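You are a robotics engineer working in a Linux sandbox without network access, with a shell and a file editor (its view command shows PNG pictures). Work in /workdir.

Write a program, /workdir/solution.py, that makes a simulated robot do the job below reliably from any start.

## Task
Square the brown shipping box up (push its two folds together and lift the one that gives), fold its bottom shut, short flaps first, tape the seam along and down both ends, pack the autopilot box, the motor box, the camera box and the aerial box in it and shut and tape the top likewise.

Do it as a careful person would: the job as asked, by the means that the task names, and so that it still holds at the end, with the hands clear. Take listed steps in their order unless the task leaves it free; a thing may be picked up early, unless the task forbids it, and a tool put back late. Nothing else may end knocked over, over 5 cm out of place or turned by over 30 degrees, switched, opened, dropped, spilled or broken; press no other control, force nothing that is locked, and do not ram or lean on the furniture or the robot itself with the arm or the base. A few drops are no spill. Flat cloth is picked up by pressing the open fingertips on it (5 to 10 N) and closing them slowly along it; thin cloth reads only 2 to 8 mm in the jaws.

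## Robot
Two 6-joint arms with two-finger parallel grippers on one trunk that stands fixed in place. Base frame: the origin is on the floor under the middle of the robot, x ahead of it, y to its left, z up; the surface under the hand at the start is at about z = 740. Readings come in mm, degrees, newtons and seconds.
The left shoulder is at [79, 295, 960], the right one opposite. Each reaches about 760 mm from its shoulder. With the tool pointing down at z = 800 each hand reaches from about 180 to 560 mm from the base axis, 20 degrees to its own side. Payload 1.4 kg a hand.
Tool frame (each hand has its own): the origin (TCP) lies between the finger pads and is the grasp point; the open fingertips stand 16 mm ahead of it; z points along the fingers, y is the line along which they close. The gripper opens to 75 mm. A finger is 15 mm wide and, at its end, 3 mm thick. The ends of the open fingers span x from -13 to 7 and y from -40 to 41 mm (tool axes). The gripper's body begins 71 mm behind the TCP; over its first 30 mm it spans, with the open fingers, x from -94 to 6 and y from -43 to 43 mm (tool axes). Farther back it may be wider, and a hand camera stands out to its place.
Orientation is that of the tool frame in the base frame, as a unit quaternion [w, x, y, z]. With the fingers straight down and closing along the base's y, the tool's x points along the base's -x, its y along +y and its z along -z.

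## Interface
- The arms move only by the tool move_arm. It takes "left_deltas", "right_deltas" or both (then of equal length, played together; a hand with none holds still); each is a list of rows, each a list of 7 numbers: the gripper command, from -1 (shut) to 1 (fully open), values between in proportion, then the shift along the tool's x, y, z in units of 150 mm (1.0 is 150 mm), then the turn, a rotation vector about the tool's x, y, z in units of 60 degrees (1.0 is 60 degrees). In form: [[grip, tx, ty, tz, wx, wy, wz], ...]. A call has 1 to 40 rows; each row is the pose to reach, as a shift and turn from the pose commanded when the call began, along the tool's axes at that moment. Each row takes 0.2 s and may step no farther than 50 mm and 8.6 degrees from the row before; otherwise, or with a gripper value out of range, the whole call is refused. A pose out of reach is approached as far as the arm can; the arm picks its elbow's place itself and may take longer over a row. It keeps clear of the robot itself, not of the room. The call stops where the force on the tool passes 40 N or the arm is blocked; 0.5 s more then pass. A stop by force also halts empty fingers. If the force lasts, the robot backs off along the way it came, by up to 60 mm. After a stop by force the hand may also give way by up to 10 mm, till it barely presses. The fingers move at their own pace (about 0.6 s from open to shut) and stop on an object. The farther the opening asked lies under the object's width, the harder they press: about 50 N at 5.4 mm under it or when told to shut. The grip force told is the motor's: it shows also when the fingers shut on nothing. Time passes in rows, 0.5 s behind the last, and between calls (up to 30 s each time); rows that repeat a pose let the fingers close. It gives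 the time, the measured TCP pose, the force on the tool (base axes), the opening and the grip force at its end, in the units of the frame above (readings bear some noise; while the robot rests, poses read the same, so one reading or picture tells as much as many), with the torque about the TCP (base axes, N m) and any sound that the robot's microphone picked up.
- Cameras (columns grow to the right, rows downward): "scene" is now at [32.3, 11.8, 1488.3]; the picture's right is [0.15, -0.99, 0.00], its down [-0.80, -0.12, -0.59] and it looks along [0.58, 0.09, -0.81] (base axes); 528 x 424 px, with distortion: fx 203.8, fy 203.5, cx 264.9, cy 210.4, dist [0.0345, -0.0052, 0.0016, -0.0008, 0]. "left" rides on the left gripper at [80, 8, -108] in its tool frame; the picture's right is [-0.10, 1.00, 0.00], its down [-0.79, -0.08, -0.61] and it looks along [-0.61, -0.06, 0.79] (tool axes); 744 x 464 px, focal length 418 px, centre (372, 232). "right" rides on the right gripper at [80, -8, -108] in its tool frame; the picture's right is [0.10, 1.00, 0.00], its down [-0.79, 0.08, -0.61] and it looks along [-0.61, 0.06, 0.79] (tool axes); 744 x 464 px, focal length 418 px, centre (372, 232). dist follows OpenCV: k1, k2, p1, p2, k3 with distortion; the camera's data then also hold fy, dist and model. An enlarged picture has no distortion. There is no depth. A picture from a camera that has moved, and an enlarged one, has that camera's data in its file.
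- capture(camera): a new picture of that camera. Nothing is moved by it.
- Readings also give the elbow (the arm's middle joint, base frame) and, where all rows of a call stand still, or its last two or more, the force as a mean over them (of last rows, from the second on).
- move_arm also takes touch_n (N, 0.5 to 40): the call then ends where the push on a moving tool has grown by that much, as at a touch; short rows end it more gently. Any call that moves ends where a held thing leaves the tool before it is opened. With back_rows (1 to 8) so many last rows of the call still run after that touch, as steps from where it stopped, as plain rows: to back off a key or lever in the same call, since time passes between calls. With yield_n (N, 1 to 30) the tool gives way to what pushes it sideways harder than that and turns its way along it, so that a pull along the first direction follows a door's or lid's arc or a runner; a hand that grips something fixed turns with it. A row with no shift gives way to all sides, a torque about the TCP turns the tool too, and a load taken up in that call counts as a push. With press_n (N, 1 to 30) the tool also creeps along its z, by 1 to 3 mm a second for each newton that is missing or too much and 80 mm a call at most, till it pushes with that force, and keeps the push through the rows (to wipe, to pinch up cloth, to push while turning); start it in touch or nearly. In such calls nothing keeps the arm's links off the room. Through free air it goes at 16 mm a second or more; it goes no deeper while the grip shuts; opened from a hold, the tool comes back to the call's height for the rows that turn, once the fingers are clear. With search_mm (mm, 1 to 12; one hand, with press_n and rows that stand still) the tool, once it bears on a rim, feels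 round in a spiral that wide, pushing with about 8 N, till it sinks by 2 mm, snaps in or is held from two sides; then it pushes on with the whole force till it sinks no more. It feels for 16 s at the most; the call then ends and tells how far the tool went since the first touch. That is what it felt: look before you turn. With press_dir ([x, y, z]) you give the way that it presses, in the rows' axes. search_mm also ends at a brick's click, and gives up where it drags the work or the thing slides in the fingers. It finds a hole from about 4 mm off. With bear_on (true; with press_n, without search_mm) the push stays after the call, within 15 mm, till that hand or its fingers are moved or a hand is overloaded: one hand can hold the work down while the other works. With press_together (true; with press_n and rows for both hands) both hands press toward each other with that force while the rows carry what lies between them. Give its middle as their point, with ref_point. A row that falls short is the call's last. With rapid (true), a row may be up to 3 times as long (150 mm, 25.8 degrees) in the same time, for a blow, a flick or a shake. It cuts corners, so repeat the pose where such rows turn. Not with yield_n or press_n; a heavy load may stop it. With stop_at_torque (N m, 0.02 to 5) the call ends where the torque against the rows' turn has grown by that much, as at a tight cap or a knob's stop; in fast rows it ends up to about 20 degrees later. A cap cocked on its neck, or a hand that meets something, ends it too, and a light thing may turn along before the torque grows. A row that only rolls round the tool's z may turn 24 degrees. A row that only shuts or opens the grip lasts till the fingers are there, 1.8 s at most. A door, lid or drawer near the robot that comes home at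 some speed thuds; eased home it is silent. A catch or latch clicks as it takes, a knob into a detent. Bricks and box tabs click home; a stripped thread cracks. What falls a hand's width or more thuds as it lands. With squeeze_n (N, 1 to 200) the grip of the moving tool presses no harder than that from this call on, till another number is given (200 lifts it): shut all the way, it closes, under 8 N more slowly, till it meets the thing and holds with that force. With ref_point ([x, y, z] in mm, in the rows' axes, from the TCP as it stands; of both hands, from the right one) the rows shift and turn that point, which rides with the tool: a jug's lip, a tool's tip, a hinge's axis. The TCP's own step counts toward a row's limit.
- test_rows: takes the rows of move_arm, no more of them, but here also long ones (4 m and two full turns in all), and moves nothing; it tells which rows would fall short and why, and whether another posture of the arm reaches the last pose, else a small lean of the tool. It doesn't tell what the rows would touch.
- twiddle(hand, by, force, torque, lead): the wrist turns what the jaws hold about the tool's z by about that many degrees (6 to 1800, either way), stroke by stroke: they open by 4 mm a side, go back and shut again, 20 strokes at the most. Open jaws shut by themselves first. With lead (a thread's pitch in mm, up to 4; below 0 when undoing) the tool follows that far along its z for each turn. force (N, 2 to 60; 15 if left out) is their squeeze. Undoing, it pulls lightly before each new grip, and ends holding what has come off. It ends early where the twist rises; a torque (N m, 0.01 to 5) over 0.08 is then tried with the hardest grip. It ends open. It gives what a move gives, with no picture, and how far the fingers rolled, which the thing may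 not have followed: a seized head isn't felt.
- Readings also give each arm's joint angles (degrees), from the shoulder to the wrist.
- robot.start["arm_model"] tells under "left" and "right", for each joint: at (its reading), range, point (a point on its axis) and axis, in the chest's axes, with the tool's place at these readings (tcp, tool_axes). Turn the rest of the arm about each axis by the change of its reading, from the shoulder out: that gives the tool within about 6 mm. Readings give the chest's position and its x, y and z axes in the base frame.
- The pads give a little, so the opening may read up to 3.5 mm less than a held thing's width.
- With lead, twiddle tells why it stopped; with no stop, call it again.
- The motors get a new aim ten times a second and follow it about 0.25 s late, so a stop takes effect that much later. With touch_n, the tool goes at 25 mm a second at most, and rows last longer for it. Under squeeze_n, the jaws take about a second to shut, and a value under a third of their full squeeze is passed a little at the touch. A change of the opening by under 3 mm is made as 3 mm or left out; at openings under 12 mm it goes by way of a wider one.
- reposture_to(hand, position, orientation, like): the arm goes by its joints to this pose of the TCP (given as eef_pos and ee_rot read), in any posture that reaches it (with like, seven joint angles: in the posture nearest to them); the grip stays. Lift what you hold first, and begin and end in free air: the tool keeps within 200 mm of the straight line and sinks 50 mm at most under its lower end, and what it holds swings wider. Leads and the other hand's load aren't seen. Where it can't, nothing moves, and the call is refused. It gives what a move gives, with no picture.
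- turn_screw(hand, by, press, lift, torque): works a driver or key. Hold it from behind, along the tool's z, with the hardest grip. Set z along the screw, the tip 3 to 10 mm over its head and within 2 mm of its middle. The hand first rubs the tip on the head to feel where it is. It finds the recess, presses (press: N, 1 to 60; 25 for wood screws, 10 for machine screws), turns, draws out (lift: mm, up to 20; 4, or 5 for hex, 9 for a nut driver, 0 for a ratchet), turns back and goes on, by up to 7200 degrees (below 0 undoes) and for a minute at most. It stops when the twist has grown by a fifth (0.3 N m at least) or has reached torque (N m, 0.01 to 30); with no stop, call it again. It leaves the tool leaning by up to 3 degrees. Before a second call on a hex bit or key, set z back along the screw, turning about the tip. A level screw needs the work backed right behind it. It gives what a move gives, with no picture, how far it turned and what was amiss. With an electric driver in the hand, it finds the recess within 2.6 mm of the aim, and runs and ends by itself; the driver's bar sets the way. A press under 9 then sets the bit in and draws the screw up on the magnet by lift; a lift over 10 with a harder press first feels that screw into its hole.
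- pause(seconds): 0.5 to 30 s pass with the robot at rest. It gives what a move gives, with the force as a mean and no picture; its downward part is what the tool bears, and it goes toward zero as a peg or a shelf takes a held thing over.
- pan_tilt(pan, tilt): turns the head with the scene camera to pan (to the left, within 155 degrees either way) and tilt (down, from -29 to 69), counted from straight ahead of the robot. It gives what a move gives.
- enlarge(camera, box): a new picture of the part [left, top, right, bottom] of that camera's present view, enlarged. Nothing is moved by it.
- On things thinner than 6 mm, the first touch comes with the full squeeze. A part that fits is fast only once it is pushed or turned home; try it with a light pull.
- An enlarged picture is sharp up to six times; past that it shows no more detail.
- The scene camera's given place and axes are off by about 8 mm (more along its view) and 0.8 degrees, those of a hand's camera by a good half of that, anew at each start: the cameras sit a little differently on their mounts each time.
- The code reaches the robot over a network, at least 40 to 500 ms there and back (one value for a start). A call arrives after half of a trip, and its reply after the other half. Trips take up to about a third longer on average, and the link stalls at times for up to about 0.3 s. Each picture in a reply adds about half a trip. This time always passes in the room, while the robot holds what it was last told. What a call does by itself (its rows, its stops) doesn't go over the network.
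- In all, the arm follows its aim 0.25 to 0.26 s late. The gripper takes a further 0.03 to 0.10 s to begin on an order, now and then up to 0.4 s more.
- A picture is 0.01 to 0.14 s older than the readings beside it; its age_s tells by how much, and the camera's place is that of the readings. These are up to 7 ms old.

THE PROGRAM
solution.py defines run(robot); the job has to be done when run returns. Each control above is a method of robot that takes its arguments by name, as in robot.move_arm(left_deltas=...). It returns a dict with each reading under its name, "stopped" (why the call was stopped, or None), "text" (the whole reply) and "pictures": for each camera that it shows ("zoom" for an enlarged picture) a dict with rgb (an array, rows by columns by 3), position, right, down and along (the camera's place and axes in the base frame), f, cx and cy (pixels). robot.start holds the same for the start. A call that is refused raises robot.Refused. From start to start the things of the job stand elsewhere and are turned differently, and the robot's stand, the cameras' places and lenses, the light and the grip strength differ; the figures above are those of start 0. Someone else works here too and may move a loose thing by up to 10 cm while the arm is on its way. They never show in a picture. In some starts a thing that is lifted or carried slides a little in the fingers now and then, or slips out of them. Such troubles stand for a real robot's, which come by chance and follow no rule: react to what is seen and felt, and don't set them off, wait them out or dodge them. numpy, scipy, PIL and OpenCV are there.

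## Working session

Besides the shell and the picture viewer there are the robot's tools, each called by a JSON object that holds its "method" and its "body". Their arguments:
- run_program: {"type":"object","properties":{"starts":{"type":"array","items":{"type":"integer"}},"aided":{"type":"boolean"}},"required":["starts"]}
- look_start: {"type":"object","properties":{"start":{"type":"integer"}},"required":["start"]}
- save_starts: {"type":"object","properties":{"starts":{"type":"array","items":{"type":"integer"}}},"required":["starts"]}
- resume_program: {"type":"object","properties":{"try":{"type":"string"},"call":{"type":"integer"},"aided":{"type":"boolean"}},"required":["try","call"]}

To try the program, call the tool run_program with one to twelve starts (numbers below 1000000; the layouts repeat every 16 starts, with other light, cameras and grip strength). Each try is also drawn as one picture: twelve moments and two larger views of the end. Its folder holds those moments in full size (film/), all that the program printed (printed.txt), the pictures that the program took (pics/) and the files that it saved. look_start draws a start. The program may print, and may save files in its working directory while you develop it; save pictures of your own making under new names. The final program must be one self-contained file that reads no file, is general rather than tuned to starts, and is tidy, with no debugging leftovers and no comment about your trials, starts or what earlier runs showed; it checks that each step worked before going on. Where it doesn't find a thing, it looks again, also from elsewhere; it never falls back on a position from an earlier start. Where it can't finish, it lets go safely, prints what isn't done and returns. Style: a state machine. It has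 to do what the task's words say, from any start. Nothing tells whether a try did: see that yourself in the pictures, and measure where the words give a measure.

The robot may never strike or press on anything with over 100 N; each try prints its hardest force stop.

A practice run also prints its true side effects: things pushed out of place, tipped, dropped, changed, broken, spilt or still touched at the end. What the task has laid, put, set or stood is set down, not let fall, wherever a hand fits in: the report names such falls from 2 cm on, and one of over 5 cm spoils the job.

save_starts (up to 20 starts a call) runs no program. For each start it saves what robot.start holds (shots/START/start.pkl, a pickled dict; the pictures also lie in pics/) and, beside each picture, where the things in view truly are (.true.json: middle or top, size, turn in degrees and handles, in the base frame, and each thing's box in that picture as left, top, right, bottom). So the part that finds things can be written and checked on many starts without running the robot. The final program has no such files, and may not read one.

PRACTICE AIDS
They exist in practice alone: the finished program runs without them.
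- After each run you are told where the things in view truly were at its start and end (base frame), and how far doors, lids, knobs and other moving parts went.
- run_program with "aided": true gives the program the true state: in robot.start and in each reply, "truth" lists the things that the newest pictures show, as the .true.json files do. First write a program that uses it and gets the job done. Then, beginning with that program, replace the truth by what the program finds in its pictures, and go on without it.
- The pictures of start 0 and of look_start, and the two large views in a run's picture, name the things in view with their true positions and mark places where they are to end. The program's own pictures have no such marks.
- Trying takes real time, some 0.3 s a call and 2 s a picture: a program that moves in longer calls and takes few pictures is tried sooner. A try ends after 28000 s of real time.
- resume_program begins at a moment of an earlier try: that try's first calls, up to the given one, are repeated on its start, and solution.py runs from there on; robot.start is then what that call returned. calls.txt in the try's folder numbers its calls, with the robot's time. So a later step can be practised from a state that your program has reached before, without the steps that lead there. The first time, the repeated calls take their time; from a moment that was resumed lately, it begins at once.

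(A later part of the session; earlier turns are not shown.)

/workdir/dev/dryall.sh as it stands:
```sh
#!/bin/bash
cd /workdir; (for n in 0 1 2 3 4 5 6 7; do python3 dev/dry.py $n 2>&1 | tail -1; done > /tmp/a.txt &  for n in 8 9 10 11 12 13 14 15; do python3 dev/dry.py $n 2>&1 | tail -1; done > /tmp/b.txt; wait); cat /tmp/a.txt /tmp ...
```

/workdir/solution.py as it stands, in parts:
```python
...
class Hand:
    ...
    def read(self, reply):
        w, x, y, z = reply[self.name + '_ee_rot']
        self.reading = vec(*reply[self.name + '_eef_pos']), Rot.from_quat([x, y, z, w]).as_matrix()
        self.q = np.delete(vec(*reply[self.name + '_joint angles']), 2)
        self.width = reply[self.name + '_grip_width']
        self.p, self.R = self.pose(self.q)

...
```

```bash
cd /workdir; sed -n 1,275p src/d_job.py
```

```text
    # ------------------------------------------------------------ turning the box over

    def stand(self):
        """Pinches both near short flaps of the lying box and turns it a quarter over, so that they point up."""
        rig, foot, skew = self.rig, WALL / 2 + self.box.form[1], 58 * cos(self.box.form[0])
        lying = self.box.place.moved(0, max(0.0, 445 - self.box.place.x))

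        def pinch(angle, pitch, grip=SHUT, lift=0.0):
            place = lying.moved(skew, 0).toward(STANDING, angle / 90)
            turn = rz(place.yaw + 90) @ ry(angle)
            middle = place.at(0, 0, foot * sin(angle) + 77 * cos(angle) + lift)
            return {h: Aim(middle + turn @ (-108, 111 * h.side, -13), turn @ lean(0, 90 - pitch), grip) for h in self.hands}

        def entering(v, inward, heading, pitch, up=0.0):
            return {h: point_aim(lying.at(skew - h.side * (111 - inward), v, 57 + up),
                                 lean(lying.yaw + 90 - heading * h.side, 90 - pitch), gap(50), at=TIP - (0, 25 * h.side, 0))
                    for h in self.hands}

        self.approach(self.box, entering(-139, -45, 45, 38, 25))
        rig.do(entering(-139, -10, 45, 35))
        rig.settle(*self.hands)
        rig.do(Leg(entering(-139, 17, 45, 35), step=20), Leg(entering(-120, 22, 32, 30), step=15),
               Leg(entering(-110, 24, 20, 27), step=15), Leg(pinch(0, 27, gap(50)), step=12))
        rig.settle(*self.hands, tries=1)
        rig.do(Leg(pinch(0, 27), rows=4))
        if not all(1.0 < h.width < 9 for h in self.hands):
            raise Trouble('a short flap was missed')
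        half = self.choose((45, 42, 39, 36), lambda angle: [pinch(angle, 27, lift=3)])
        pitch = self.choose((-12, -15, -18, -21), lambda pitch: [pinch(90, pitch, lift=9), pinch(half, pitch, lift=3)])
        rig.do(*(pinch(angle, 27, lift=3) for angle in (15, 30, half)))
        for h in self.hands:
            rig.do(Leg({h: pinch(half, 27, gap(14), 3)[h]}, rows=3), {h: pinch(half, pitch, gap(14), 3)[h]})
            rig.settle(h, tries=1)
            rig.do(Leg({h: Aim(grip=SHUT)}, rows=3))
        rig.do(*(pinch(angle, pitch, lift=9) for angle in (60, 75, 90)))
        rig.settle(*self.hands, tries=1)
        rig.do(Leg(pinch(90, pitch, lift=-1), step=5), Leg(pinch(90, pitch, gap(30), -1), rows=3),
               {h: aim.back(50) for h, aim in pinch(90, pitch, gap(30)).items()})
        return 'check_stand'

    def check_stand(self):
        """Tells whether the box stands or still lies."""
        self.recognise((carton, (RIM['bottom'], 0.0, 0.0, 0.0)), (tube, self.box.form))
        return 'check_square' if self.box.shape is tube else 'short_flaps'

    def turn(self):
        """Turns the shut box between two fingertips till both hands reach its end walls."""
        start = self.find_box()
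        if abs(start.yaw + 90) < 37:
            return 'turn_over'
        goal = Place(start.x, start.y, max(start.yaw - 45, -63))

        def tips(share, off, up=0.0):
            place = start.toward(goal, share)
            return {self.left: point_aim(place.at(45, 81 + off, 152 + up), lean(place.yaw, 60, -14)),
                    self.right: point_aim(place.at(-80, -81 - off, 152 + up), lean(place.yaw + 90, 40))}

        self.approach(self.box, tips(0, 24, 50))
        self.rig.do(tips(0, 20), *(Leg(tips(share, 0), step=12) for share in (0, 0.3, 0.6, 1)), tips(1, 0),
                    tips(1, 20), tips(1, 24, 50))
        self.box.place = goal
        return 'turn'

    def turn_over(self):
        """Lifts the shut box by two fingertips, lets it swing round them, and rolls it on till it stands open end up."""
        back, height, ahead = (36, 74, 0) if self.box.shape is tube else (23, 89, 23)
        rig, start, end = self.rig, self.box.place.moved(0, -back), self.packing.moved(0, ahead)
        edge = Place(336, self.packing.y, -90)

        def pins(place, z, pitch, force=PINNING, wide=0.0):
            aims = {}
            for h in self.hands:
                inward, skew = place.R[:, 0] * h.side, h.side * np.clip(-90 - place.yaw, -35, 35) / 1.9
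                R = place.R @ rx(pitch + skew) @ ry(-33 * h.side) @ rz(90 + 15 * h.side) @ DOWN
                aims[h] = point_aim(place.at(0, 0, z) - inward * (113 + wide), R, SHUT, (inward + UP * 0.06) * force, CORNER)
            return Leg(aims, step=10 if force else 25)

        self.approach(self.box, pins(start, 150, 38, 0, 28).aims)
        rig.do(pins(start, height, 38, 0, 18))
        rig.settle(*self.hands)
        rig.do(Leg(pins(start, height, 38, 0).aims, step=10), Leg(pins(start, height, 38).aims, rows=3))
        if abs(np.linalg.norm(self.left.point(CORNER) - self.right.point(CORNER)) - 226) > 28:
            raise Trouble('the fingertips do not hold the box')
        rig.do(pins(start, height + 26, 38), pins(start.toward(edge.moved(0, 20), 0.2), 150, 25), pins(edge.moved(0, 20), 155, 3))
        snap('hang')
        rig.do(*(pins(edge.moved(0, 132 * sin(angle)), 132 * cos(angle), 3 - angle / 8) for angle in (10, 22, 34, 45)))
        snap('roll')
        rig.do(pins(end, height + 2, 0), pins(end, height + 2, 0), Leg(pins(end, height + 2, 0, 0).aims, rows=2),
               Leg(pins(end, height + 8, 0, 0, 35).aims, step=15))
        self.box.place = self.packing
        return 'check_over'

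    def check_over(self):
        """The box has been turned over if its shady inside shows. Else it shows its tape, or it lies on a wall."""
        upright = RIM['top'], 0.0, 0.0, 0.0
        self.recognise((carton, (RIM['bottom'], 90.0, 90.0, 90.0)))
        if self.tape_seen() > 0.5:
            return 'turn'
        view = self.look_for(self.box, self.box.solids()[0], 40)
        light = np.median(view.sample(view.light, self.box.place.all(grid(range(-80, 81, 8), range(15, 61, 5), RIM['bottom']))))
        log('   inside', light)
        if light > -0.55:
            self.recognise((carton, upright), (tube, (90.0, CARD)))
        if self.box.shape is tube:
            return 'turn_over'
        self.end, self.box.form = 'top', upright
        return 'spread'

    def on_flap(self, place, side, angle, spot, tilt, grip, press=0.0):
        """The left jaws across a long flap that is turned in by an angle, at a spot along it and off its hinge."""
        turn = place.R @ rx(side * angle)
        point = place.at(0, 75 * side, self.box.form[0] - 0.5) + turn @ (spot[0], 0, spot[1])
        return Aim(point, turn @ lean(0, tilt), grip, -UP * press)

    def slide(self, goal):
        """Slides and turns the standing box by its right long flap."""
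        h, rig, start, angle = self.left, self.rig, self.box.place, self.box.form[2]

        def pinch(tilt, share, grip, out=0.0, up=0.0):
            return {h: self.on_flap(start.toward(goal, share), -1, angle, (-30, 56 + out), tilt, grip).shifted(UP * up)}

        above = 42, 22 + 60 * abs(sin(angle))
        tilt = self.choose((40, 46, 52, 58, 34), lambda tilt: [pinch(tilt, s, SHUT, *z) for s in (0, 1) for z in ((), above)])
        pinch = partial(pinch, tilt)
        self.approach(self.box, pinch(0, gap(50), *above))
        rig.do(pinch(0, gap(50), 42), Leg(pinch(0, gap(50)), step=20))
        rig.settle(h, tries=2)
        rig.do(Leg(pinch(0, SHUT), rows=4), *(Leg(pinch(share, SHUT, 2), step=15) for share in (0.3, 0.6, 1)), pinch(1, SHUT))
        rig.settle(h, tries=2)
        rig.do(Leg(pinch(1, gap(46)), rows=3), pinch(1, gap(46), 42), pinch(1, gap(46), *above))
        self.box.place = goal

    def bring_home(self, loose=()):
        """Tells whether the box stands where both hands reach its flaps, and slides it there if not."""
        home = STANDING if self.end == 'bottom' else self.packing
        if self.find_box(loose).near(home, 42, 14):
            return True
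        self.slide(home)
        return False

    def spread(self):
        """Bends the long flaps out a little, against each other: one that leans in would stop the short flaps."""
        if not self.bring_home():
            return 'spread'
        place, rim = self.box.place, self.box.form[0]

        def push(angle, force=0.0, up=0.0):
            aims = {}
            for h in self.hands:
                outward = -h.side * place.R[:, 1]
                tip = place.at(0, 0, rim + 58 * cos(angle) + up) + outward * (69 + 58 * sin(angle))
                aims[h] = point_aim(tip, lean(bearing(place.R[:, 0] * h.side) + 20 * h.side, 42), SHUT, outward * force)
            return aims

        self.approach(self.box, push(-15, up=50))
        self.rig.do(Leg(push(-15), step=20), Leg(push(0), step=10), Leg(push(14, 2.5), step=6))
        self.rig.wait(3)
        snap('spread')
        self.rig.do(Leg(push(-10), step=15), push(-15, up=50))
        return 'short_flaps' if self.end == 'bottom' else 'pack'

    def swivel(self):
        """Brings the box to where both hands can work along its seam."""
        if self.box.form[2] > 80:
            return 'hold'
        unsure = tuple(10 * (5 < angle < 38) for angle in self.box.form[2:])
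        if self.find_box((0, 0) + unsure).near(self.taping[self.end], 16, 6):
            return 'long_flaps'
        self.slide(self.taping[self.end])
        return 'swivel'

    # ------------------------------------------------------------ folding the flaps

    def short_flaps(self):
        """Pushes both short flaps in at once, far enough that they stay down."""
        if not self.bring_home((0, 15, 0, 0)):
            return 'short_flaps'
        rig, place, rim, most = self.rig, self.box.place, self.box.form[0], 152 if self.end == 'bottom' else 145

        def push(angle, share=1.0, off=3.0, radius=59.0):
            aims = {}
            for h in self.hands:
                inward = place.R[:, 0] * h.side
                along, across = inward * sin(angle) + UP * cos(angle), inward * cos(angle) - UP * sin(angle)
                tip = place.at(0, 23, rim - 4) - inward * 108 + along * radius - across * off
                R = lean(bearing(inward), np.interp(angle, [0, 90, 135, 160], [50, 33, 20, 14]), 15 * h.side)
                aims[h] = point_aim(tip, R, SHUT, across * share * crease(angle) / radius)
            return aims

        self.approach(self.box, push(0, 0, 50, 62))
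        rig.do(push(0, 0, 18))
        rig.settle(*self.hands)
        for angle in (0, 18, 36, 54, 72, 92, 112, 133, most):
            rig.do(Leg(push(angle), step=12))
            following = all(np.linalg.norm(h.error()) < 23 for h in self.hands)
            if not following:
                break
            for h in self.hands:
                h.correct(0.4, 2.5)
        else:
            rig.wait(4)
        snap()
        for h in self.hands:
            h.bias = np.zeros(6)
        rig.do(*(push(a, share) for a, share in ((120, 0.5), (90, 0), (50, 0)) if a < angle), push(15, 0, 20, 85))
        self.box.reform(1, 0.6 * angle)
        return 'ready_gun' if following else 'spread'

    def long_flaps(self):
        """Pinches each long flap at its near end and creases it, bearing down so that the box does not tip."""
        h, rig = self.left, self.rig

        def tilted(tilt, angle, grip, back=0.0, press=0.0):
            aim = self.on_flap(self.box.place, side, angle, (-104, 51), tilt, grip, press)
            return {h: aim.back(back) if back else aim}

        for index, side, tilts in ((2, -1, range(72, 53, -2)), (3, 1, range(80, 57, -2))):
            rest = self.box.form[index]
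            if rest > 38:
                continue
            ends = (rest, SHUT, 46), (42, SHUT, 46), (74, SHUT)
            pinch = partial(tilted, self.choose(tilts, lambda tilt: [tilted(tilt, *end) for end in ends]))
            self.approach(self.box, pinch(rest, gap(48), 46))
            rig.do(Leg(pinch(rest, gap(48)), step=20))
            rig.settle(h, tries=2)
            rig.do(Leg(pinch(rest, SHUT), rows=4))
            if not 1.0 < h.width < 9:
                raise Trouble('a long flap was missed')
            self.box.reform(index, 22.0)
            rig.do(*(pinch(angle, SHUT, press=press) for angle, press in zip(np.linspace(rest, 74, 4), (4, 8, 8, 8))))
            rig.wait(4)
            snap()
            creased = h.width > 1.0 and h.error()[2] < 28
            rig.do(pinch(42, SHUT, press=6), Leg(pinch(42, SHUT), rows=2), Leg(pinch(42, gap(19)), rows=3), pinch(42, gap(19), 46))
            if not creased:
                raise Trouble('a long flap was not creased')
            self.box.reform(index, 42.0)
        return 'hold'

    def hold(self):
        """Presses both long flaps shut under the spread fingers of the left hand."""
        h, rig, place, rim = self.left, self.rig, self.find_box(), self.box.form[0]
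        if self.box.form[2] > 80 and self.tape_seen() < 0.25:
            self.box.form = (rim, 90.0, 50.0, 50.0)
            place = self.find_box()

        def press(z, opening, force):
            return {h: point_aim(place.at(-56, 0, rim + 1.5 + z), lean(place.yaw, 40), gap(opening), -UP * force)}

        self.approach(self.box, press(90, 75, 0))
        rig.do(press(55, 75, 0))
        rig.settle(h)
        rig.do(Leg(press(38, 75, 5), step=10), Leg(press(24, 58, 12), step=7), Leg(press(3, 46, 18), step=7),
               Leg(press(3, 46, 18), rows=3))
        if abs(h.error()[2]) > 14:
            raise Trouble('the long flaps do not shut')
        self.box.form = (rim, 90.0, 90.0, 90.0)
        self.glance(self.box)
        return 'tape'

    # ------------------------------------------------------------ the tape gun

    @staticmethod
    def gun_aim(place, jaws, grip):
        return Aim(place.at(*HANDLE + UP * GUN_MIDDLE), place.R @ jaws, grip)

    def take_gun(self, jaws):
        h, rig = self.right, self.rig
        down = self.gun_aim(self.gun.place, jaws, gap(60))
        self.approach(self.gun, {h: down.back(60)})
        rig.settle(h)
        rig.do(Leg({h: down}, step=18))
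        rig.settle(h, tries=2)
        if h.error()[2] < 9:
```

```bash
cd /workdir; sed -n 276,560p src/d_job.py; cat src/e_main.py
```

```text
            rig.do(Leg({h: Aim(grip=SHUT)}, rows=4))
        if not 16 < h.width < 28:
            rig.do(Leg({h: Aim(grip=gap(60))}, rows=3), {h: down.back(60)})
            raise Trouble('the tape gun was missed')
        parts = vec([*ROLL, 50], [*ROLLER, 20], [105, -30, 0, 30], [-140, -17, 0, 20], [-95, -17, 0, 20])
        h.bear(5.5, vec(55, 17, 0) @ jaws, np.c_[(parts[:, :3] - HANDLE) @ jaws, parts[:, 3]])
        self.held, self.gun_jaws = self.gun, jaws
        rig.do(Leg({h: down.shifted(UP * 40, SHUT)}, rows=3))

    def leave_gun(self, place):
        h, rig = self.right, self.rig
        down = self.gun_aim(place, self.gun_jaws, SHUT)
        self.travel({h: down.shifted(UP * 40)})
        rig.settle(h, tries=1)
        rig.do(Leg({h: down}, step=8))
        h.bear()
        self.gun.place, self.held = place, None
        rig.do(Leg({h: down}, rows=2), Leg({h: Aim(grip=gap(60))}, rows=3), {h: down.back(70, gap(60))})
        self.stand_aside(h)

    def move_gun(self, goal):
        """Carries the gun to a place or, if it lies out of the hand's grasp, drags it nearer by its roll."""
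        h, rig, place = self.right, self.rig, self.gun.place

        def leeway(jaws):
            return h.leeway(*(self.gun_aim(p, jaws, SHUT).shifted(UP * z) for p in (place, goal) for z in (0, 46)))

        def tip(tilt, share, z, press=0.0):
            point = place.at(*ROLL + UP * (2 * GUN_MIDDLE + z)) + way * share
            return {h: point_aim(point, lean(h.azimuth(point), tilt), SHUT, press * (0.55 * unit(way) - UP))}

        jaws = max(CARRYING, key=lambda jaws: min(leeway(jaws), 8))
        if leeway(jaws) > -3:
            self.take_gun(jaws)
            self.leave_gun(goal)
            return
        way = goal.at(*ROLL) - place.at(*ROLL)
        way = way * min(1.0, 130 / np.linalg.norm(way))
        tip = partial(tip, self.choose(range(10, 65, 6), lambda tilt: [tip(tilt, s, z) for s in (0, 1) for z in (0, 40)]))
        self.approach(self.gun, tip(0, 40))
        rig.do(tip(0, 16), Leg(tip(0, -6, 2), step=5), Leg(tip(1, -6, 9), step=10), Leg(tip(1, -6), rows=2), tip(1, 40))

    def gun_at(self, place, mm, deg):
        self.park(self.right)
        return self.locate(self.gun).near(place, mm, deg)

    def ready_gun(self):
        """Lays the gun so that it can be taken for taping."""
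        if self.gun_at(GUN_REST, 40, 14):
            return 'swivel'
        self.move_gun(GUN_REST)
        return 'ready_gun'

    def stow_gun(self):
        if self.gun_at(self.gun_home, 25, 12):
            return 'finish'
        self.move_gun(self.gun_home)
        return 'stow_gun'

    # ------------------------------------------------------------ taping

    def roller_aim(self, spot, pitch, push=(0, 0, 0)):
        """The gun's roller at a spot, counted from the middle of the box's top, the gun pitched down by an angle."""
        place = self.box.place
        point = place.at(*spot + vec(0, self.drift + self.steer, self.box.form[0] + 1.5))
        aim = point_aim(point, place.R @ ry(pitch) @ rx(90) @ HUNG, SHUT, place.R @ push, self.roller)
        return {self.right: aim, **self.pinning(push[0])}

    def pinning(self, against=0.0):
        """The aim of the left fingertip, if it pins the box against a push of the roller."""
        return {self.left: self.pin.shifted(0, push=self.box.place.R @ (-0.5 * against, 0, -7 - 0.8 * against))} if self.pin else {}

    def eased(self, h):
        return Leg({**self.pinning(), h: h.aim.shifted(0)}, rows=2)

    def lateness(self, stretch):
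        """How much later than thought the roller meets the box: the gun sits otherwise in the hand, or the box has slid."""
        h, R = self.right, self.box.place.R
        late = h.error() @ R @ stretch.inward
        if late > 14 and self.pin and self.rips:
            self.drift, self.force = self.drift + h.error() @ R[:, 1], self.force - 1.5
        self.roller, self.yielded = self.roller - h.R.T @ R @ stretch.inward * late, self.yielded + late
        if abs(self.yielded) > 48:
            raise Trouble('the roller does not find the box')
        return late

    def progress(self, stretch):
        spot = self.box.place.local(self.right.point(self.roller)) - UP * (self.box.form[0] + 1.5)
        return (spot - stretch.start) @ stretch.ahead

    def press_roller(self, stretch, along, *before, share=1.0):
        """Presses the roller on a spot of a stretch, and tells whether the tape was heard to take."""
        if not self.rig.go(*before, self.roller_aim(*stretch.spot(along), share * self.force * stretch.inward)):
            raise Trouble('the tape gun is held up')
        self.rolled = along
        return 'rip' in self.rig.heard

    def set_roller(self, stretch, along):
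        """Lifts the roller and presses it on again."""
        h, self.steer = self.right, 0.0
        lifted = h.aim.shifted(-14 * self.box.place.R @ stretch.inward)
        return self.press_roller(stretch, along, self.eased(h), {h: lifted}, Leg(self.roller_aim(*stretch.spot(along, 14)), rows=2),
                                 Leg(self.roller_aim(*stretch.spot(along)), step=8))

    def land(self, stretch):
        """Sets the roller on the start of a stretch, feeling where the box is while the push grows."""
        self.stretch, self.force = stretch, stretch.force
        self.rips, self.ripped_at, self.steer, self.yielded = 0, -2.0, 0.0, 0.0
        self.rig.do(self.eased(self.right), self.roller_aim(*stretch.spot(0, 22)))
        self.rig.settle(self.right, tries=2)
        for k, share in enumerate((0.36, 0.66, 1, 1, 1)):
            touch = [] if k else [Leg(self.roller_aim(*stretch.spot(0)), step=8)]
            self.rips += self.press_roller(stretch, 0, *touch, share=share)
            if abs(self.lateness(stretch)) < 4 and share == 1:
                return

    def seek(self, stretch, along):
        """Sets the roller down beside its line till the tape takes, and then nearer to the middle of the tape's bed."""
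        first = self.drift
        for k, drift in enumerate((0,) * bool(self.rips) + stretch.beside):
            self.drift, self.force = first + drift, min(self.force + 1, ROLLING)
            spot = min(along + k, stretch.length - 3) if self.rips else k % 3
            if self.set_roller(stretch, spot):
                self.drift += 11 * np.sign(drift)
                self.rips, self.ripped_at = self.rips + 1 + (drift and self.set_roller(stretch, spot)), spot - 2
                return
            if self.right.error() @ self.box.place.R @ stretch.inward > 14:
                break
        self.drift = first
        raise Trouble('the tape does not take')

    def roll(self, stretch, rips):
        """Rolls on along a stretch till so many rips of the unwinding tape have been heard on it, or its last one."""
        while self.rips < rips and self.ripped_at < stretch.length - RIP:
            due = min(self.ripped_at + RIP + 8, stretch.length + 5)
            if not self.rips or self.progress(stretch) > due:
                self.seek(stretch, due - 2 if self.rips else 0)
            elif self.rolled > self.progress(stretch) + 38:
                raise Trouble('the roller is stuck')
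            else:
                if self.press_roller(stretch, self.rolled + 5):
                    self.rips, self.ripped_at = self.rips + 1, self.progress(stretch)
                error = self.right.error() @ self.box.place.R
                if error @ stretch.inward > 12 and stretch is SEAM:
                    return
                self.steer = np.clip(self.steer - 0.3 * (self.steer + error[1]), -12, 12)
                self.lateness(stretch)

    def tape(self):
        """Takes the gun, feels with it for the top of the box, and tapes up the far wall."""
        self.take_gun(TAKEN)
        self.roller, self.drift = (ROLLER - HANDLE) @ HUNG, -5.0
        self.travel(self.roller_aim(*BRINK.spot(0, 45)))
        self.land(BRINK)
        self.rig.do(self.eased(self.right), self.roller_aim(*BRINK.spot(0, 26)), self.roller_aim((152, 0, 30), 85))
        self.rig.snaps = 0
        self.land(FAR_WALL)
        self.drift += 7 * bool(self.rips)
        self.roll(FAR_WALL, 3)
        if self.rips < 3 or self.rig.snaps:
            raise Trouble('the tape does not reach down the far wall')
        self.roller = self.roller + GIVE * self.right.R.T @ self.box.place.R @ FAR_WALL.inward
        self.rig.do(self.eased(self.right), self.roller_aim((138, 0, -4), 85), self.roller_aim((132, 0, 34), 85))
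        return 'tape_seam'

    def tape_seam(self):
        """Tapes along the seam; the left hand lets go once the tape holds the flaps."""
        left, place = self.left, self.box.place
        self.land(SEAM)
        self.roll(SEAM, 5)
        self.rig.do(self.eased(left), {left: left.aim.shifted(place.R @ (-45, 25, 25))},
                    {left: left.aim.shifted(place.R @ (-125, 135, 75), SHUT)})
        self.stand_aside(left)
        self.roll(SEAM, 12)
        return 'tape_end'

    def tape_end(self):
        """Pins the box, tapes down the near wall, and tips the gun till its blade cuts the tape."""
        left, right, rig, place = self.left, self.right, self.rig, self.box.place
        pin = point_aim(place.at(-30, 38, self.box.form[0] + 1.5), lean(place.yaw - 68, 55) @ rz(-45))
        self.steer = 0.0
        rig.do(self.eased(right), {right: right.aim.shifted(place.R @ (-10, 0, 16))}, self.roller_aim((-146, -12, 26), 32),
               self.roller_aim(*NEAR_WALL.spot(0, 22)))
        self.travel({left: pin.shifted(UP * 30)})
        rig.settle(left, tries=1)
        self.pin = pin
        rig.go(Leg({left: pin}, step=10), self.pinning())
        self.land(NEAR_WALL)
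        self.roll(NEAR_WALL, 3)
        snap('near')
        self.whole, spot = not rig.snaps, NEAR_WALL.spot(self.progress(NEAR_WALL) + 3)[0]
        for pitch in (45, 52, 58):
            if not rig.snaps:
                rig.do(self.roller_aim(spot, pitch, (4, 0, 0)))
        rig.do(self.eased(right), self.roller_aim(spot + (-32, 0, 5), 42))
        self.pin = None
        rig.do(Leg({left: pin}, rows=3), {left: pin.shifted(UP * 30)})
        self.stand_aside(left)
        rig.do(self.roller_aim((-152, 0, 45), 50))
        self.stretch = None
        return 'check_tape'

    def check_tape(self):
        """Puts the gun down. The tape must show all along the seam, and not have snapped before it was cut."""
        if self.held:
            self.leave_gun(GUN_REST)
        self.find_box()
        if not self.whole or self.tape_seen() < 0.95:
            return 'ready_gun'
        return 'turn' if self.end == 'bottom' else 'stow_gun'

    def tape_seen(self):
        """The share of the seam that shows the tape's colour."""
        view = self.look_for(self.box, self.box.solids()[0], 40)
        spots = grid(range(-100, 101, 4), range(-10, 11, 4), self.box.form[0] + CARD)
        shares = view.sample(view.any('orange'), self.box.place.all(spots)).mean(axis=1)
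        log('   taped', ''.join(str(int(s * 9)) for s in shares))
        return np.mean(shares > 0.4)

    # ------------------------------------------------------------ packing

    def pack(self):
        """Puts the next small box in."""
        if not self.loose:
            return 'short_flaps'
        h, rig, item = self.left, self.rig, self.loose[0]
        self.park()
        place = self.locate(self.box)
        if not place.near(self.packing, 24, 7):
            self.slide(self.packing)
            return 'pack'
        grasp = self.packing_grasp(item, self.locate(item), self.blocks(item))
        if not grasp or item.misses > 1 or item.tipped():
            if not (self.make_room(item) or self.shift(item, [self.box.block()]) or self.fetch(item)):
                raise Trouble('the %s box cannot be reached' % item.name)
            return 'pack'
        self.pick(item, grasp)
        u, v, tilt, side, along = PACKING[item.name]

        def over(share, up):
            turn = place.R @ rx(side * share)
            middle = place.at(u - 8 * np.sign(u) * (1 - share), v * share, 2 * CARD + up + item.form[1] / 2 * abs(sin(side * share)))
            return Aim(middle - shift + turn @ (along, 0, grasp.point[2]), turn @ lean(0, max(tilt, (up - 140) / 3)), SHUT)

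        shift = np.zeros(3)
        self.approach(self.box, {h: over(0.3, 195)})
        rig.settle(h)
        shift = self.sight_held(item, grasp)
        way = [over(0.3, 188), over(0.45, 125), over(1, 58)]
        try:
            rig.do(*(Leg({h: aim}, step=18) for aim in way))
            rig.settle(h, tries=1)
            rig.do(Leg({h: over(1, 14)}, step=12), Leg({h: over(1, -3)}, step=6))
            snap('in', ['left'])
            if not grasp.holds(h) or h.error()[2] > 18:
                raise Trouble('the %s box does not get to the floor' % item.name)
        except Trouble:
            self.relax()
            rig.go(*(Leg({h: aim}, step=15) for aim in way[::-1] if aim.p[2] > h.aim.p[2] or aim is way[0]))
            raise
        h.bear()
        self.held, wide = None, gap(grasp.width + 9)
        self.loose.remove(item)
        rig.do(Leg({h: Aim(grip=wide)}, rows=3), Leg({h: over(1, 42).shifted(0, wide)}, step=12),
               Leg({h: over(0.4, 110).shifted(0, gap(20))}, step=20), {h: over(0.3, 190).shifted(0, gap(20))}, squeeze_n=FIRM)
        snap('out', ['left'])
        log('   items', {k[:3]: (np.round(place.local(vec(*t['centre']))), round(wrap(t['yaw'] - place.yaw, 180))) for k, t in DEV['truth'].items() if k.endswith(' box') and abs(t['centre'][1]) < 150})
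        return 'pack'

    def finish(self):
        """Takes the hands clear, and makes sure that the tape still holds."""
        self.park()
        self.locate(self.box)
        return None if self.tape_seen() > 0.9 else 'ready_gun'

    # ------------------------------------------------------------ running

    def relax(self):
        """Has both hands stop pushing, and stay where they are."""
        for h in self.hands:
            h.aim, h.bias = Aim(h.p, h.R, h.aim.grip), np.zeros(6)
        self.rig.go(Leg({h: h.aim for h in self.hands}, rows=3))
        for h in self.hands:
            self.rig.resync(h)

    def draw_back(self, h, *ways):
        """Shifts a hand by the first of these ways that it can go."""
        for way in ways:
            if h.leeway(h.aim.shifted(way / 2), h.aim.shifted(way)) > min(h.leeway(h.aim), 0.0):
                self.rig.go(Leg({h: h.aim.shifted(way)}, step=20))
                return

    def let_go(self):
        """Frees both hands gently, draws them back, and puts down what they hold."""
        self.pin = None
        self.relax()
        holder = self.held and (self.right if self.held is self.gun else self.left)
        if holder and holder.width < 12:
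            holder.bear()
            holder = self.held = None
        for h in self.hands:
            if h is holder:
                out = -30 * self.box.place.R @ self.stretch.inward if self.stretch else UP * 30
                self.draw_back(h, out, UP * 20)
            elif h.point()[2] < TABLE + 290 and h.point()[0] > 190:
                if h.width > 1.0 and h.aim.grip == SHUT:
                    self.rig.go(Leg({h: Aim(grip=gap(h.width + 22))}, rows=3), squeeze_n=FIRM)
                back = -50 * h.aim.R[:, 2]
                self.draw_back(h, back + UP * 15, back, UP * 50, back / 2)
        self.stretch = None
        if self.held is self.gun:
            self.stand_aside(self.left)
            self.leave_gun(self.gun.place)
        elif self.held:
            self.put(self.held, self.grasp, self.held.place)

    def run(self, state='calibrate'):
        visits, troubles, free = Counter(), 0, True
        while state and troubles < MOST_TROUBLES and visits[state, self.end] < MOST_VISITS:
            visits[state, self.end] += 1
            try:
                if not free:
                    self.let_go()
                    free = True
                state = getattr(self, state)()
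            except (Trouble, self.rig.robot.Refused) as trouble:
                print('%s: %s' % (state, trouble))
                state = AFTER_TROUBLE.get(state, state) if free else state
                free, troubles = False, troubles + 1
        if state:
            self.give_up(state)

    def give_up(self, state):
        steps = [step for step, (end, states) in enumerate(STEPS.values()) if state in states and end in (None, self.end)]
        print('not done: ' + ', '.join(list(STEPS)[min(steps, default=0):]))
        try:
            self.let_go()
            self.park()
        except (Trouble, self.rig.robot.Refused) as trouble:
            print('the hands are not clear: %s' % trouble)


MOST_TROUBLES, MOST_VISITS = 20, 16
AFTER_TROUBLE = {'square': 'check_square', 'overbend': 'check_square', 'stand': 'check_stand', 'long_flaps': 'swivel',
                 'hold': 'swivel', 'tape': 'ready_gun', 'tape_seam': 'ready_gun', 'tape_end': 'ready_gun',
                 'turn_over': 'check_over'}
SHUTTING = 'short_flaps', 'spread', 'ready_gun', 'swivel', 'long_flaps'
TAPING = 'hold', 'tape', 'tape_seam', 'tape_end', 'check_tape'
STEPS = {'square the box up': (None, ()), 'shut its bottom': ('bottom', ('stand', 'check_stand') + SHUTTING),
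         'tape its bottom': ('bottom', TAPING), 'pack the small boxes': (None, ('turn', 'turn_over', 'check_over', 'spread', 'pack')),
         'shut its top': ('top', SHUTTING), 'tape its top': ('top', TAPING),
         'put the tape gun back': (None, ('stow_gun', 'finish'))}


def run(robot):
    Job(robot).run()
```

```bash
cd /workdir; cat dev/tp.py; for r in 086 093; do python3 dev/tp.py $r | cut -c1-200 | head -24; done; cat dev/build.sh
```

```text
import glob,re,sys
for f in sorted(glob.glob('/workdir/runs/%s*/log.txt'%sys.argv[1])):
    st=None; cur=[]; tag=f.split('/')[-2][4:]
    for l in open(f):
        m=re.match(r'== (\w+)',l)
        if m:
            st=m[1]
            if st=='tape': cur=['W']; d=None
            elif st=='tape_seam': cur.append('| S')
            elif st=='tape_end': cur.append('| N')
            elif cur and st not in('check_tape',): print(tag,' '.join(cur)); cur=[]
        elif cur:
            m=re.search(r'roll #\d+ s(-?\d+).* d(-?\d+?)(?:[+-]\d+|0) y(-?\d+) F.*?(!.*)?$',l)
            if m and m[2]!=d: d=m[2]; cur.append('d'+d)
            if m and m[4]: cur.append(m[1]+('X' if 'snap' in m[4] else ''))
            elif 'snap' in l and '!' in l: cur.append('X')
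            if m: y=m[3]
            if ' near ' in l: cur.append('y'+y)
            if 'gun in tool' in l: cur.append(re.search(r'centre (\[.*?\]) handle (\[.*?\])',l).expand(r'\1\2'))
            if 'taped' in l: t=l.split()[1]; cur.append('ok' if set(t)<=set('789') else t)
    if cur: print(tag,' '.join(cur))
start32 W d-5 d3 d11 3 d22 12 35 | S -2 11 33 48 70 86 105 123 145 162 182 203 | N d30 d38 d14 d46 d6 d54
start32 W
start34 W
start36 W d-5 d3 6 d14 12 35 | S -1 19 36 53 73 91 109 126 146 169 184 205 | N -1 5 23 y-3 [44 10 2][-50 -7 -1] X ok
start36 W d-5 d3 d11 0 d22 14 32 | S 2 16 36 51 71 88 108 125 144 168 187 206 | N 1 3 26 y-9 [45 13 3][-49 -4 -2] X ok
start38 W d-5 d3 d11 2 d22 13 30 | S -2 13 36 56 71 90 109 125 144 168 185 205 | N -5 4 25 y-1 [46 12 2][-47 -5 -3] X ok
start38 W d-5 d3 d11 1 d22 13 30 | S 0 11 31 50 66 84 103 126 141 164 183 201 | N 1 5 28 y-5 [52 15 4][-42 -3 1] X ok
start41 W d-5 d3 d11 3 d22 12 39 | S -1 13 34 49 69 86 104 125 146 164 179 198 | N d30 d38 d14 d46 d6
start41 W d-5 d3 d11 1 d22 12 32 | S 0 18 37 52 71 88 107 127 147 163 181 200 | N d30 d38 d14 d46
start41 W d-5 d3 d11 3 d22 14 33 | S -2 18 35 54 75 87 107 127 146 161 182 202 | N d30 d38 d14 d46
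start41 W d-5 d3 d11 d-13 d19 4 d30 15 32 | S -1 21 34 55 74 92 111 127 148 164 d38 d46 d22 194 d11 203 | N 0 7 27 y-2 [45 10 6][-48 -6 -1] X ok
start43 W d-5 d3 -1 d14 15 35 | S -6 16 32 54 69 88 106 130 149 171 187 205 | N d22 d30 d6 -2 d-5 3 23 y8 [58 11 -3][-35 -8 -4] X ok
start43 W d-5 d3 d11 2 d22 12 37 | S -4 10 29 51 71 88 110 124 148 165 184 203 | N d30 d38 d14 2 d3 23 y-7 [56 14 -2][-37 -4 -4] X ok
start203 W
start203 W d-5 d3 d11 4 d22 11 36 | S -2 16 35 54 74 91 112 128 148 170 186 207 | N 0 6 24 y-6 [51 12 -2][-41 -9 -7] X ok
start203 W d-5 d3 0 d14 14 34 | S 1 14 32 52 73 89 111 127 151 166 190 206 | N 0 7 26 y-12 [53 15 -3][-41 -6 -5] X ok
start208 W d-5 d3 3 d14 13 31 | S -1 13 32 52 67 89 107 123 144 162 181 198 | N -3 4 24 y-1 [47 12 1][-46 -8 -4] X ok
start208 W d-5 d3 d11 5 d22 13 36 | S -2 10 29 49 65 86 103 123 145 164 183 203 | N -4 4 25 y-8 [45 15 3][-48 -5 -3] X ok
start212 W d-5 d3 d11 3 d22 17 39 | S -3 14 31 51 73 91 110 125 145 163 184 203 | N 0 7 22 y-2 [57 10 4][-36 -9 0] X ok
start212 W d-5 d3 d11 -1 d22 14 33 | S -1 13 32 54 68 87 107 130 146 168 185 205 | N -4 5 23 y-11 [48 13 5][-45 -4 -2] X ok
start32 W d-5 d3 d11 1 d22 15 33 | S -5 11 29 49 66 84 106 123 142 161 182 196 | N 0 6 25 y0 [48 11 0][-44 -8 -5] X ok
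start32 W d-5 d3 d11 4 d22 14 36 | S -4 6 28 49 66 85 103 124 140 160 182 202 | N -3 4 24 y-5 [48 13 3][-45 -6 -3] X ok
#!/bin/bash
# build.sh final | build.sh "{'stand':0}" [TRY:CALL[:STATE] ...]
cd /workdir
cat src/*.py > solution.py
if [ "$1" = final ]; then sed -i -E '/^ *(log|snap)\(/d' solution.py; else
  echo "STOP_AT = ${1:-{\}}" >> solution.py; shift
  echo "RESUME = []" >> solution.py
  for a in "$@"; do IFS=: read t c s <<< "$a"; l=($(grep "^$c " runs/$t/state.txt | tail -1)); [ -z "${l[2]}" ] && echo NO STATE $a
    echo "RESUME += [('${l[0]}', '${s:-${l[1]}}', '${l[2]}')]" >> solution.py; done
  cat dev/z_dev.py >> solution.py
fi
python3 -m py_compile solution.py
```

```bash
cd /workdir; diff -r bak/src_0300 src; dev/build.sh "{}"; SEED=1 Z=1 dev/dryall.sh 2>&1 | tail -20
```

```text
diff -r bak/src_0300/c_job.py src/c_job.py
25c25
< PACKING = {'autopilot': (-54, 40, -10, 17, 33), 'motor': (-20, -42, -1, -16, 13),
---
> PACKING = {'autopilot': (-47, 40, -3, 17, 33), 'motor': (-11, -40, 6, -15, 16),
57c57
<         self.width = item.form[1]
---
>         self.width, self.skew = item.form[1], 24 * abs(sin(side))
76c76
<         return self.width - 10 < hand.width < self.width + 5
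---
>         return self.width - 10 < hand.width < self.width + self.skew + 5
diff -r bak/src_0300/d_job.py src/d_job.py
434a435,436
>         if self.rips < 3 or self.rig.snaps:
>             raise Trouble('the tape does not reach down the far wall')
0 cpu13 t813 c4 d2 p6 finish 
1 cpu12 t843 c5 d3 p5 finish 
2 cpu11 t827 c5 d2 p5 finish 
3 cpu13 t827 c5 d2 p6 finish 
4 cpu12 t794 c3 d2 p6 finish 
5 cpu11 t804 c3 d2 p6 finish 
6 cpu12 t824 c5 d2 p5 finish 
7 cpu12 t826 c4 d2 p6 finish 
8 cpu11 t772 c2 d2 p6 finish 
9 cpu12 t845 c5 d2 p6 finish 
10 cpu11 t805 c4 d3 p5 finish 
11 cpu12 t823 c5 d2 p5 finish 
12 cpu11 t749 c2 d2 p5 finish 
13 cpu12 t819 c3 d2 p7 finish 
14 cpu12 t828 c4 d2 p6 finish 
15 cpu13 t809 c4 d2 p6 finish 
```

```bash
cd /workdir; dev/build.sh final; cp solution.py bak/solution_096.py; grep -n -E "DEV|log\(|snap\(|truth" solution.py; wc -l solution.py; python3 - <<'E'
import ast,sys
src=open('/workdir/solution.py').read()
t=ast.parse(src)
names={n.id for n in ast.walk(t) if isinstance(n,ast.Name) and isinstance(n.ctx,ast.Load)}|{n.attr for n in ast.walk(t) if isinstance(n,ast.Attribute)}
defs=[n.name for n in ast.walk(t) if isinstance(n,(ast.FunctionDef,ast.ClassDef))]
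print([d for d in defs if d not in names and ("'%s'"%d) not in src and not d.startswith('__')])
st={n.id for n in ast.walk(t) if isinstance(n,ast.Name) and isinstance(n.ctx,ast.Store)}
print([s for s in st if s not in names])
print(max(len(l) for l in src.splitlines()))
E
```

```text
589:    logs = np.log(cv2.GaussianBlur(np.asarray(rgb, np.float32), (0, 0), 0.8) + 6)
2006 solution.py
[]
['_']
137
```

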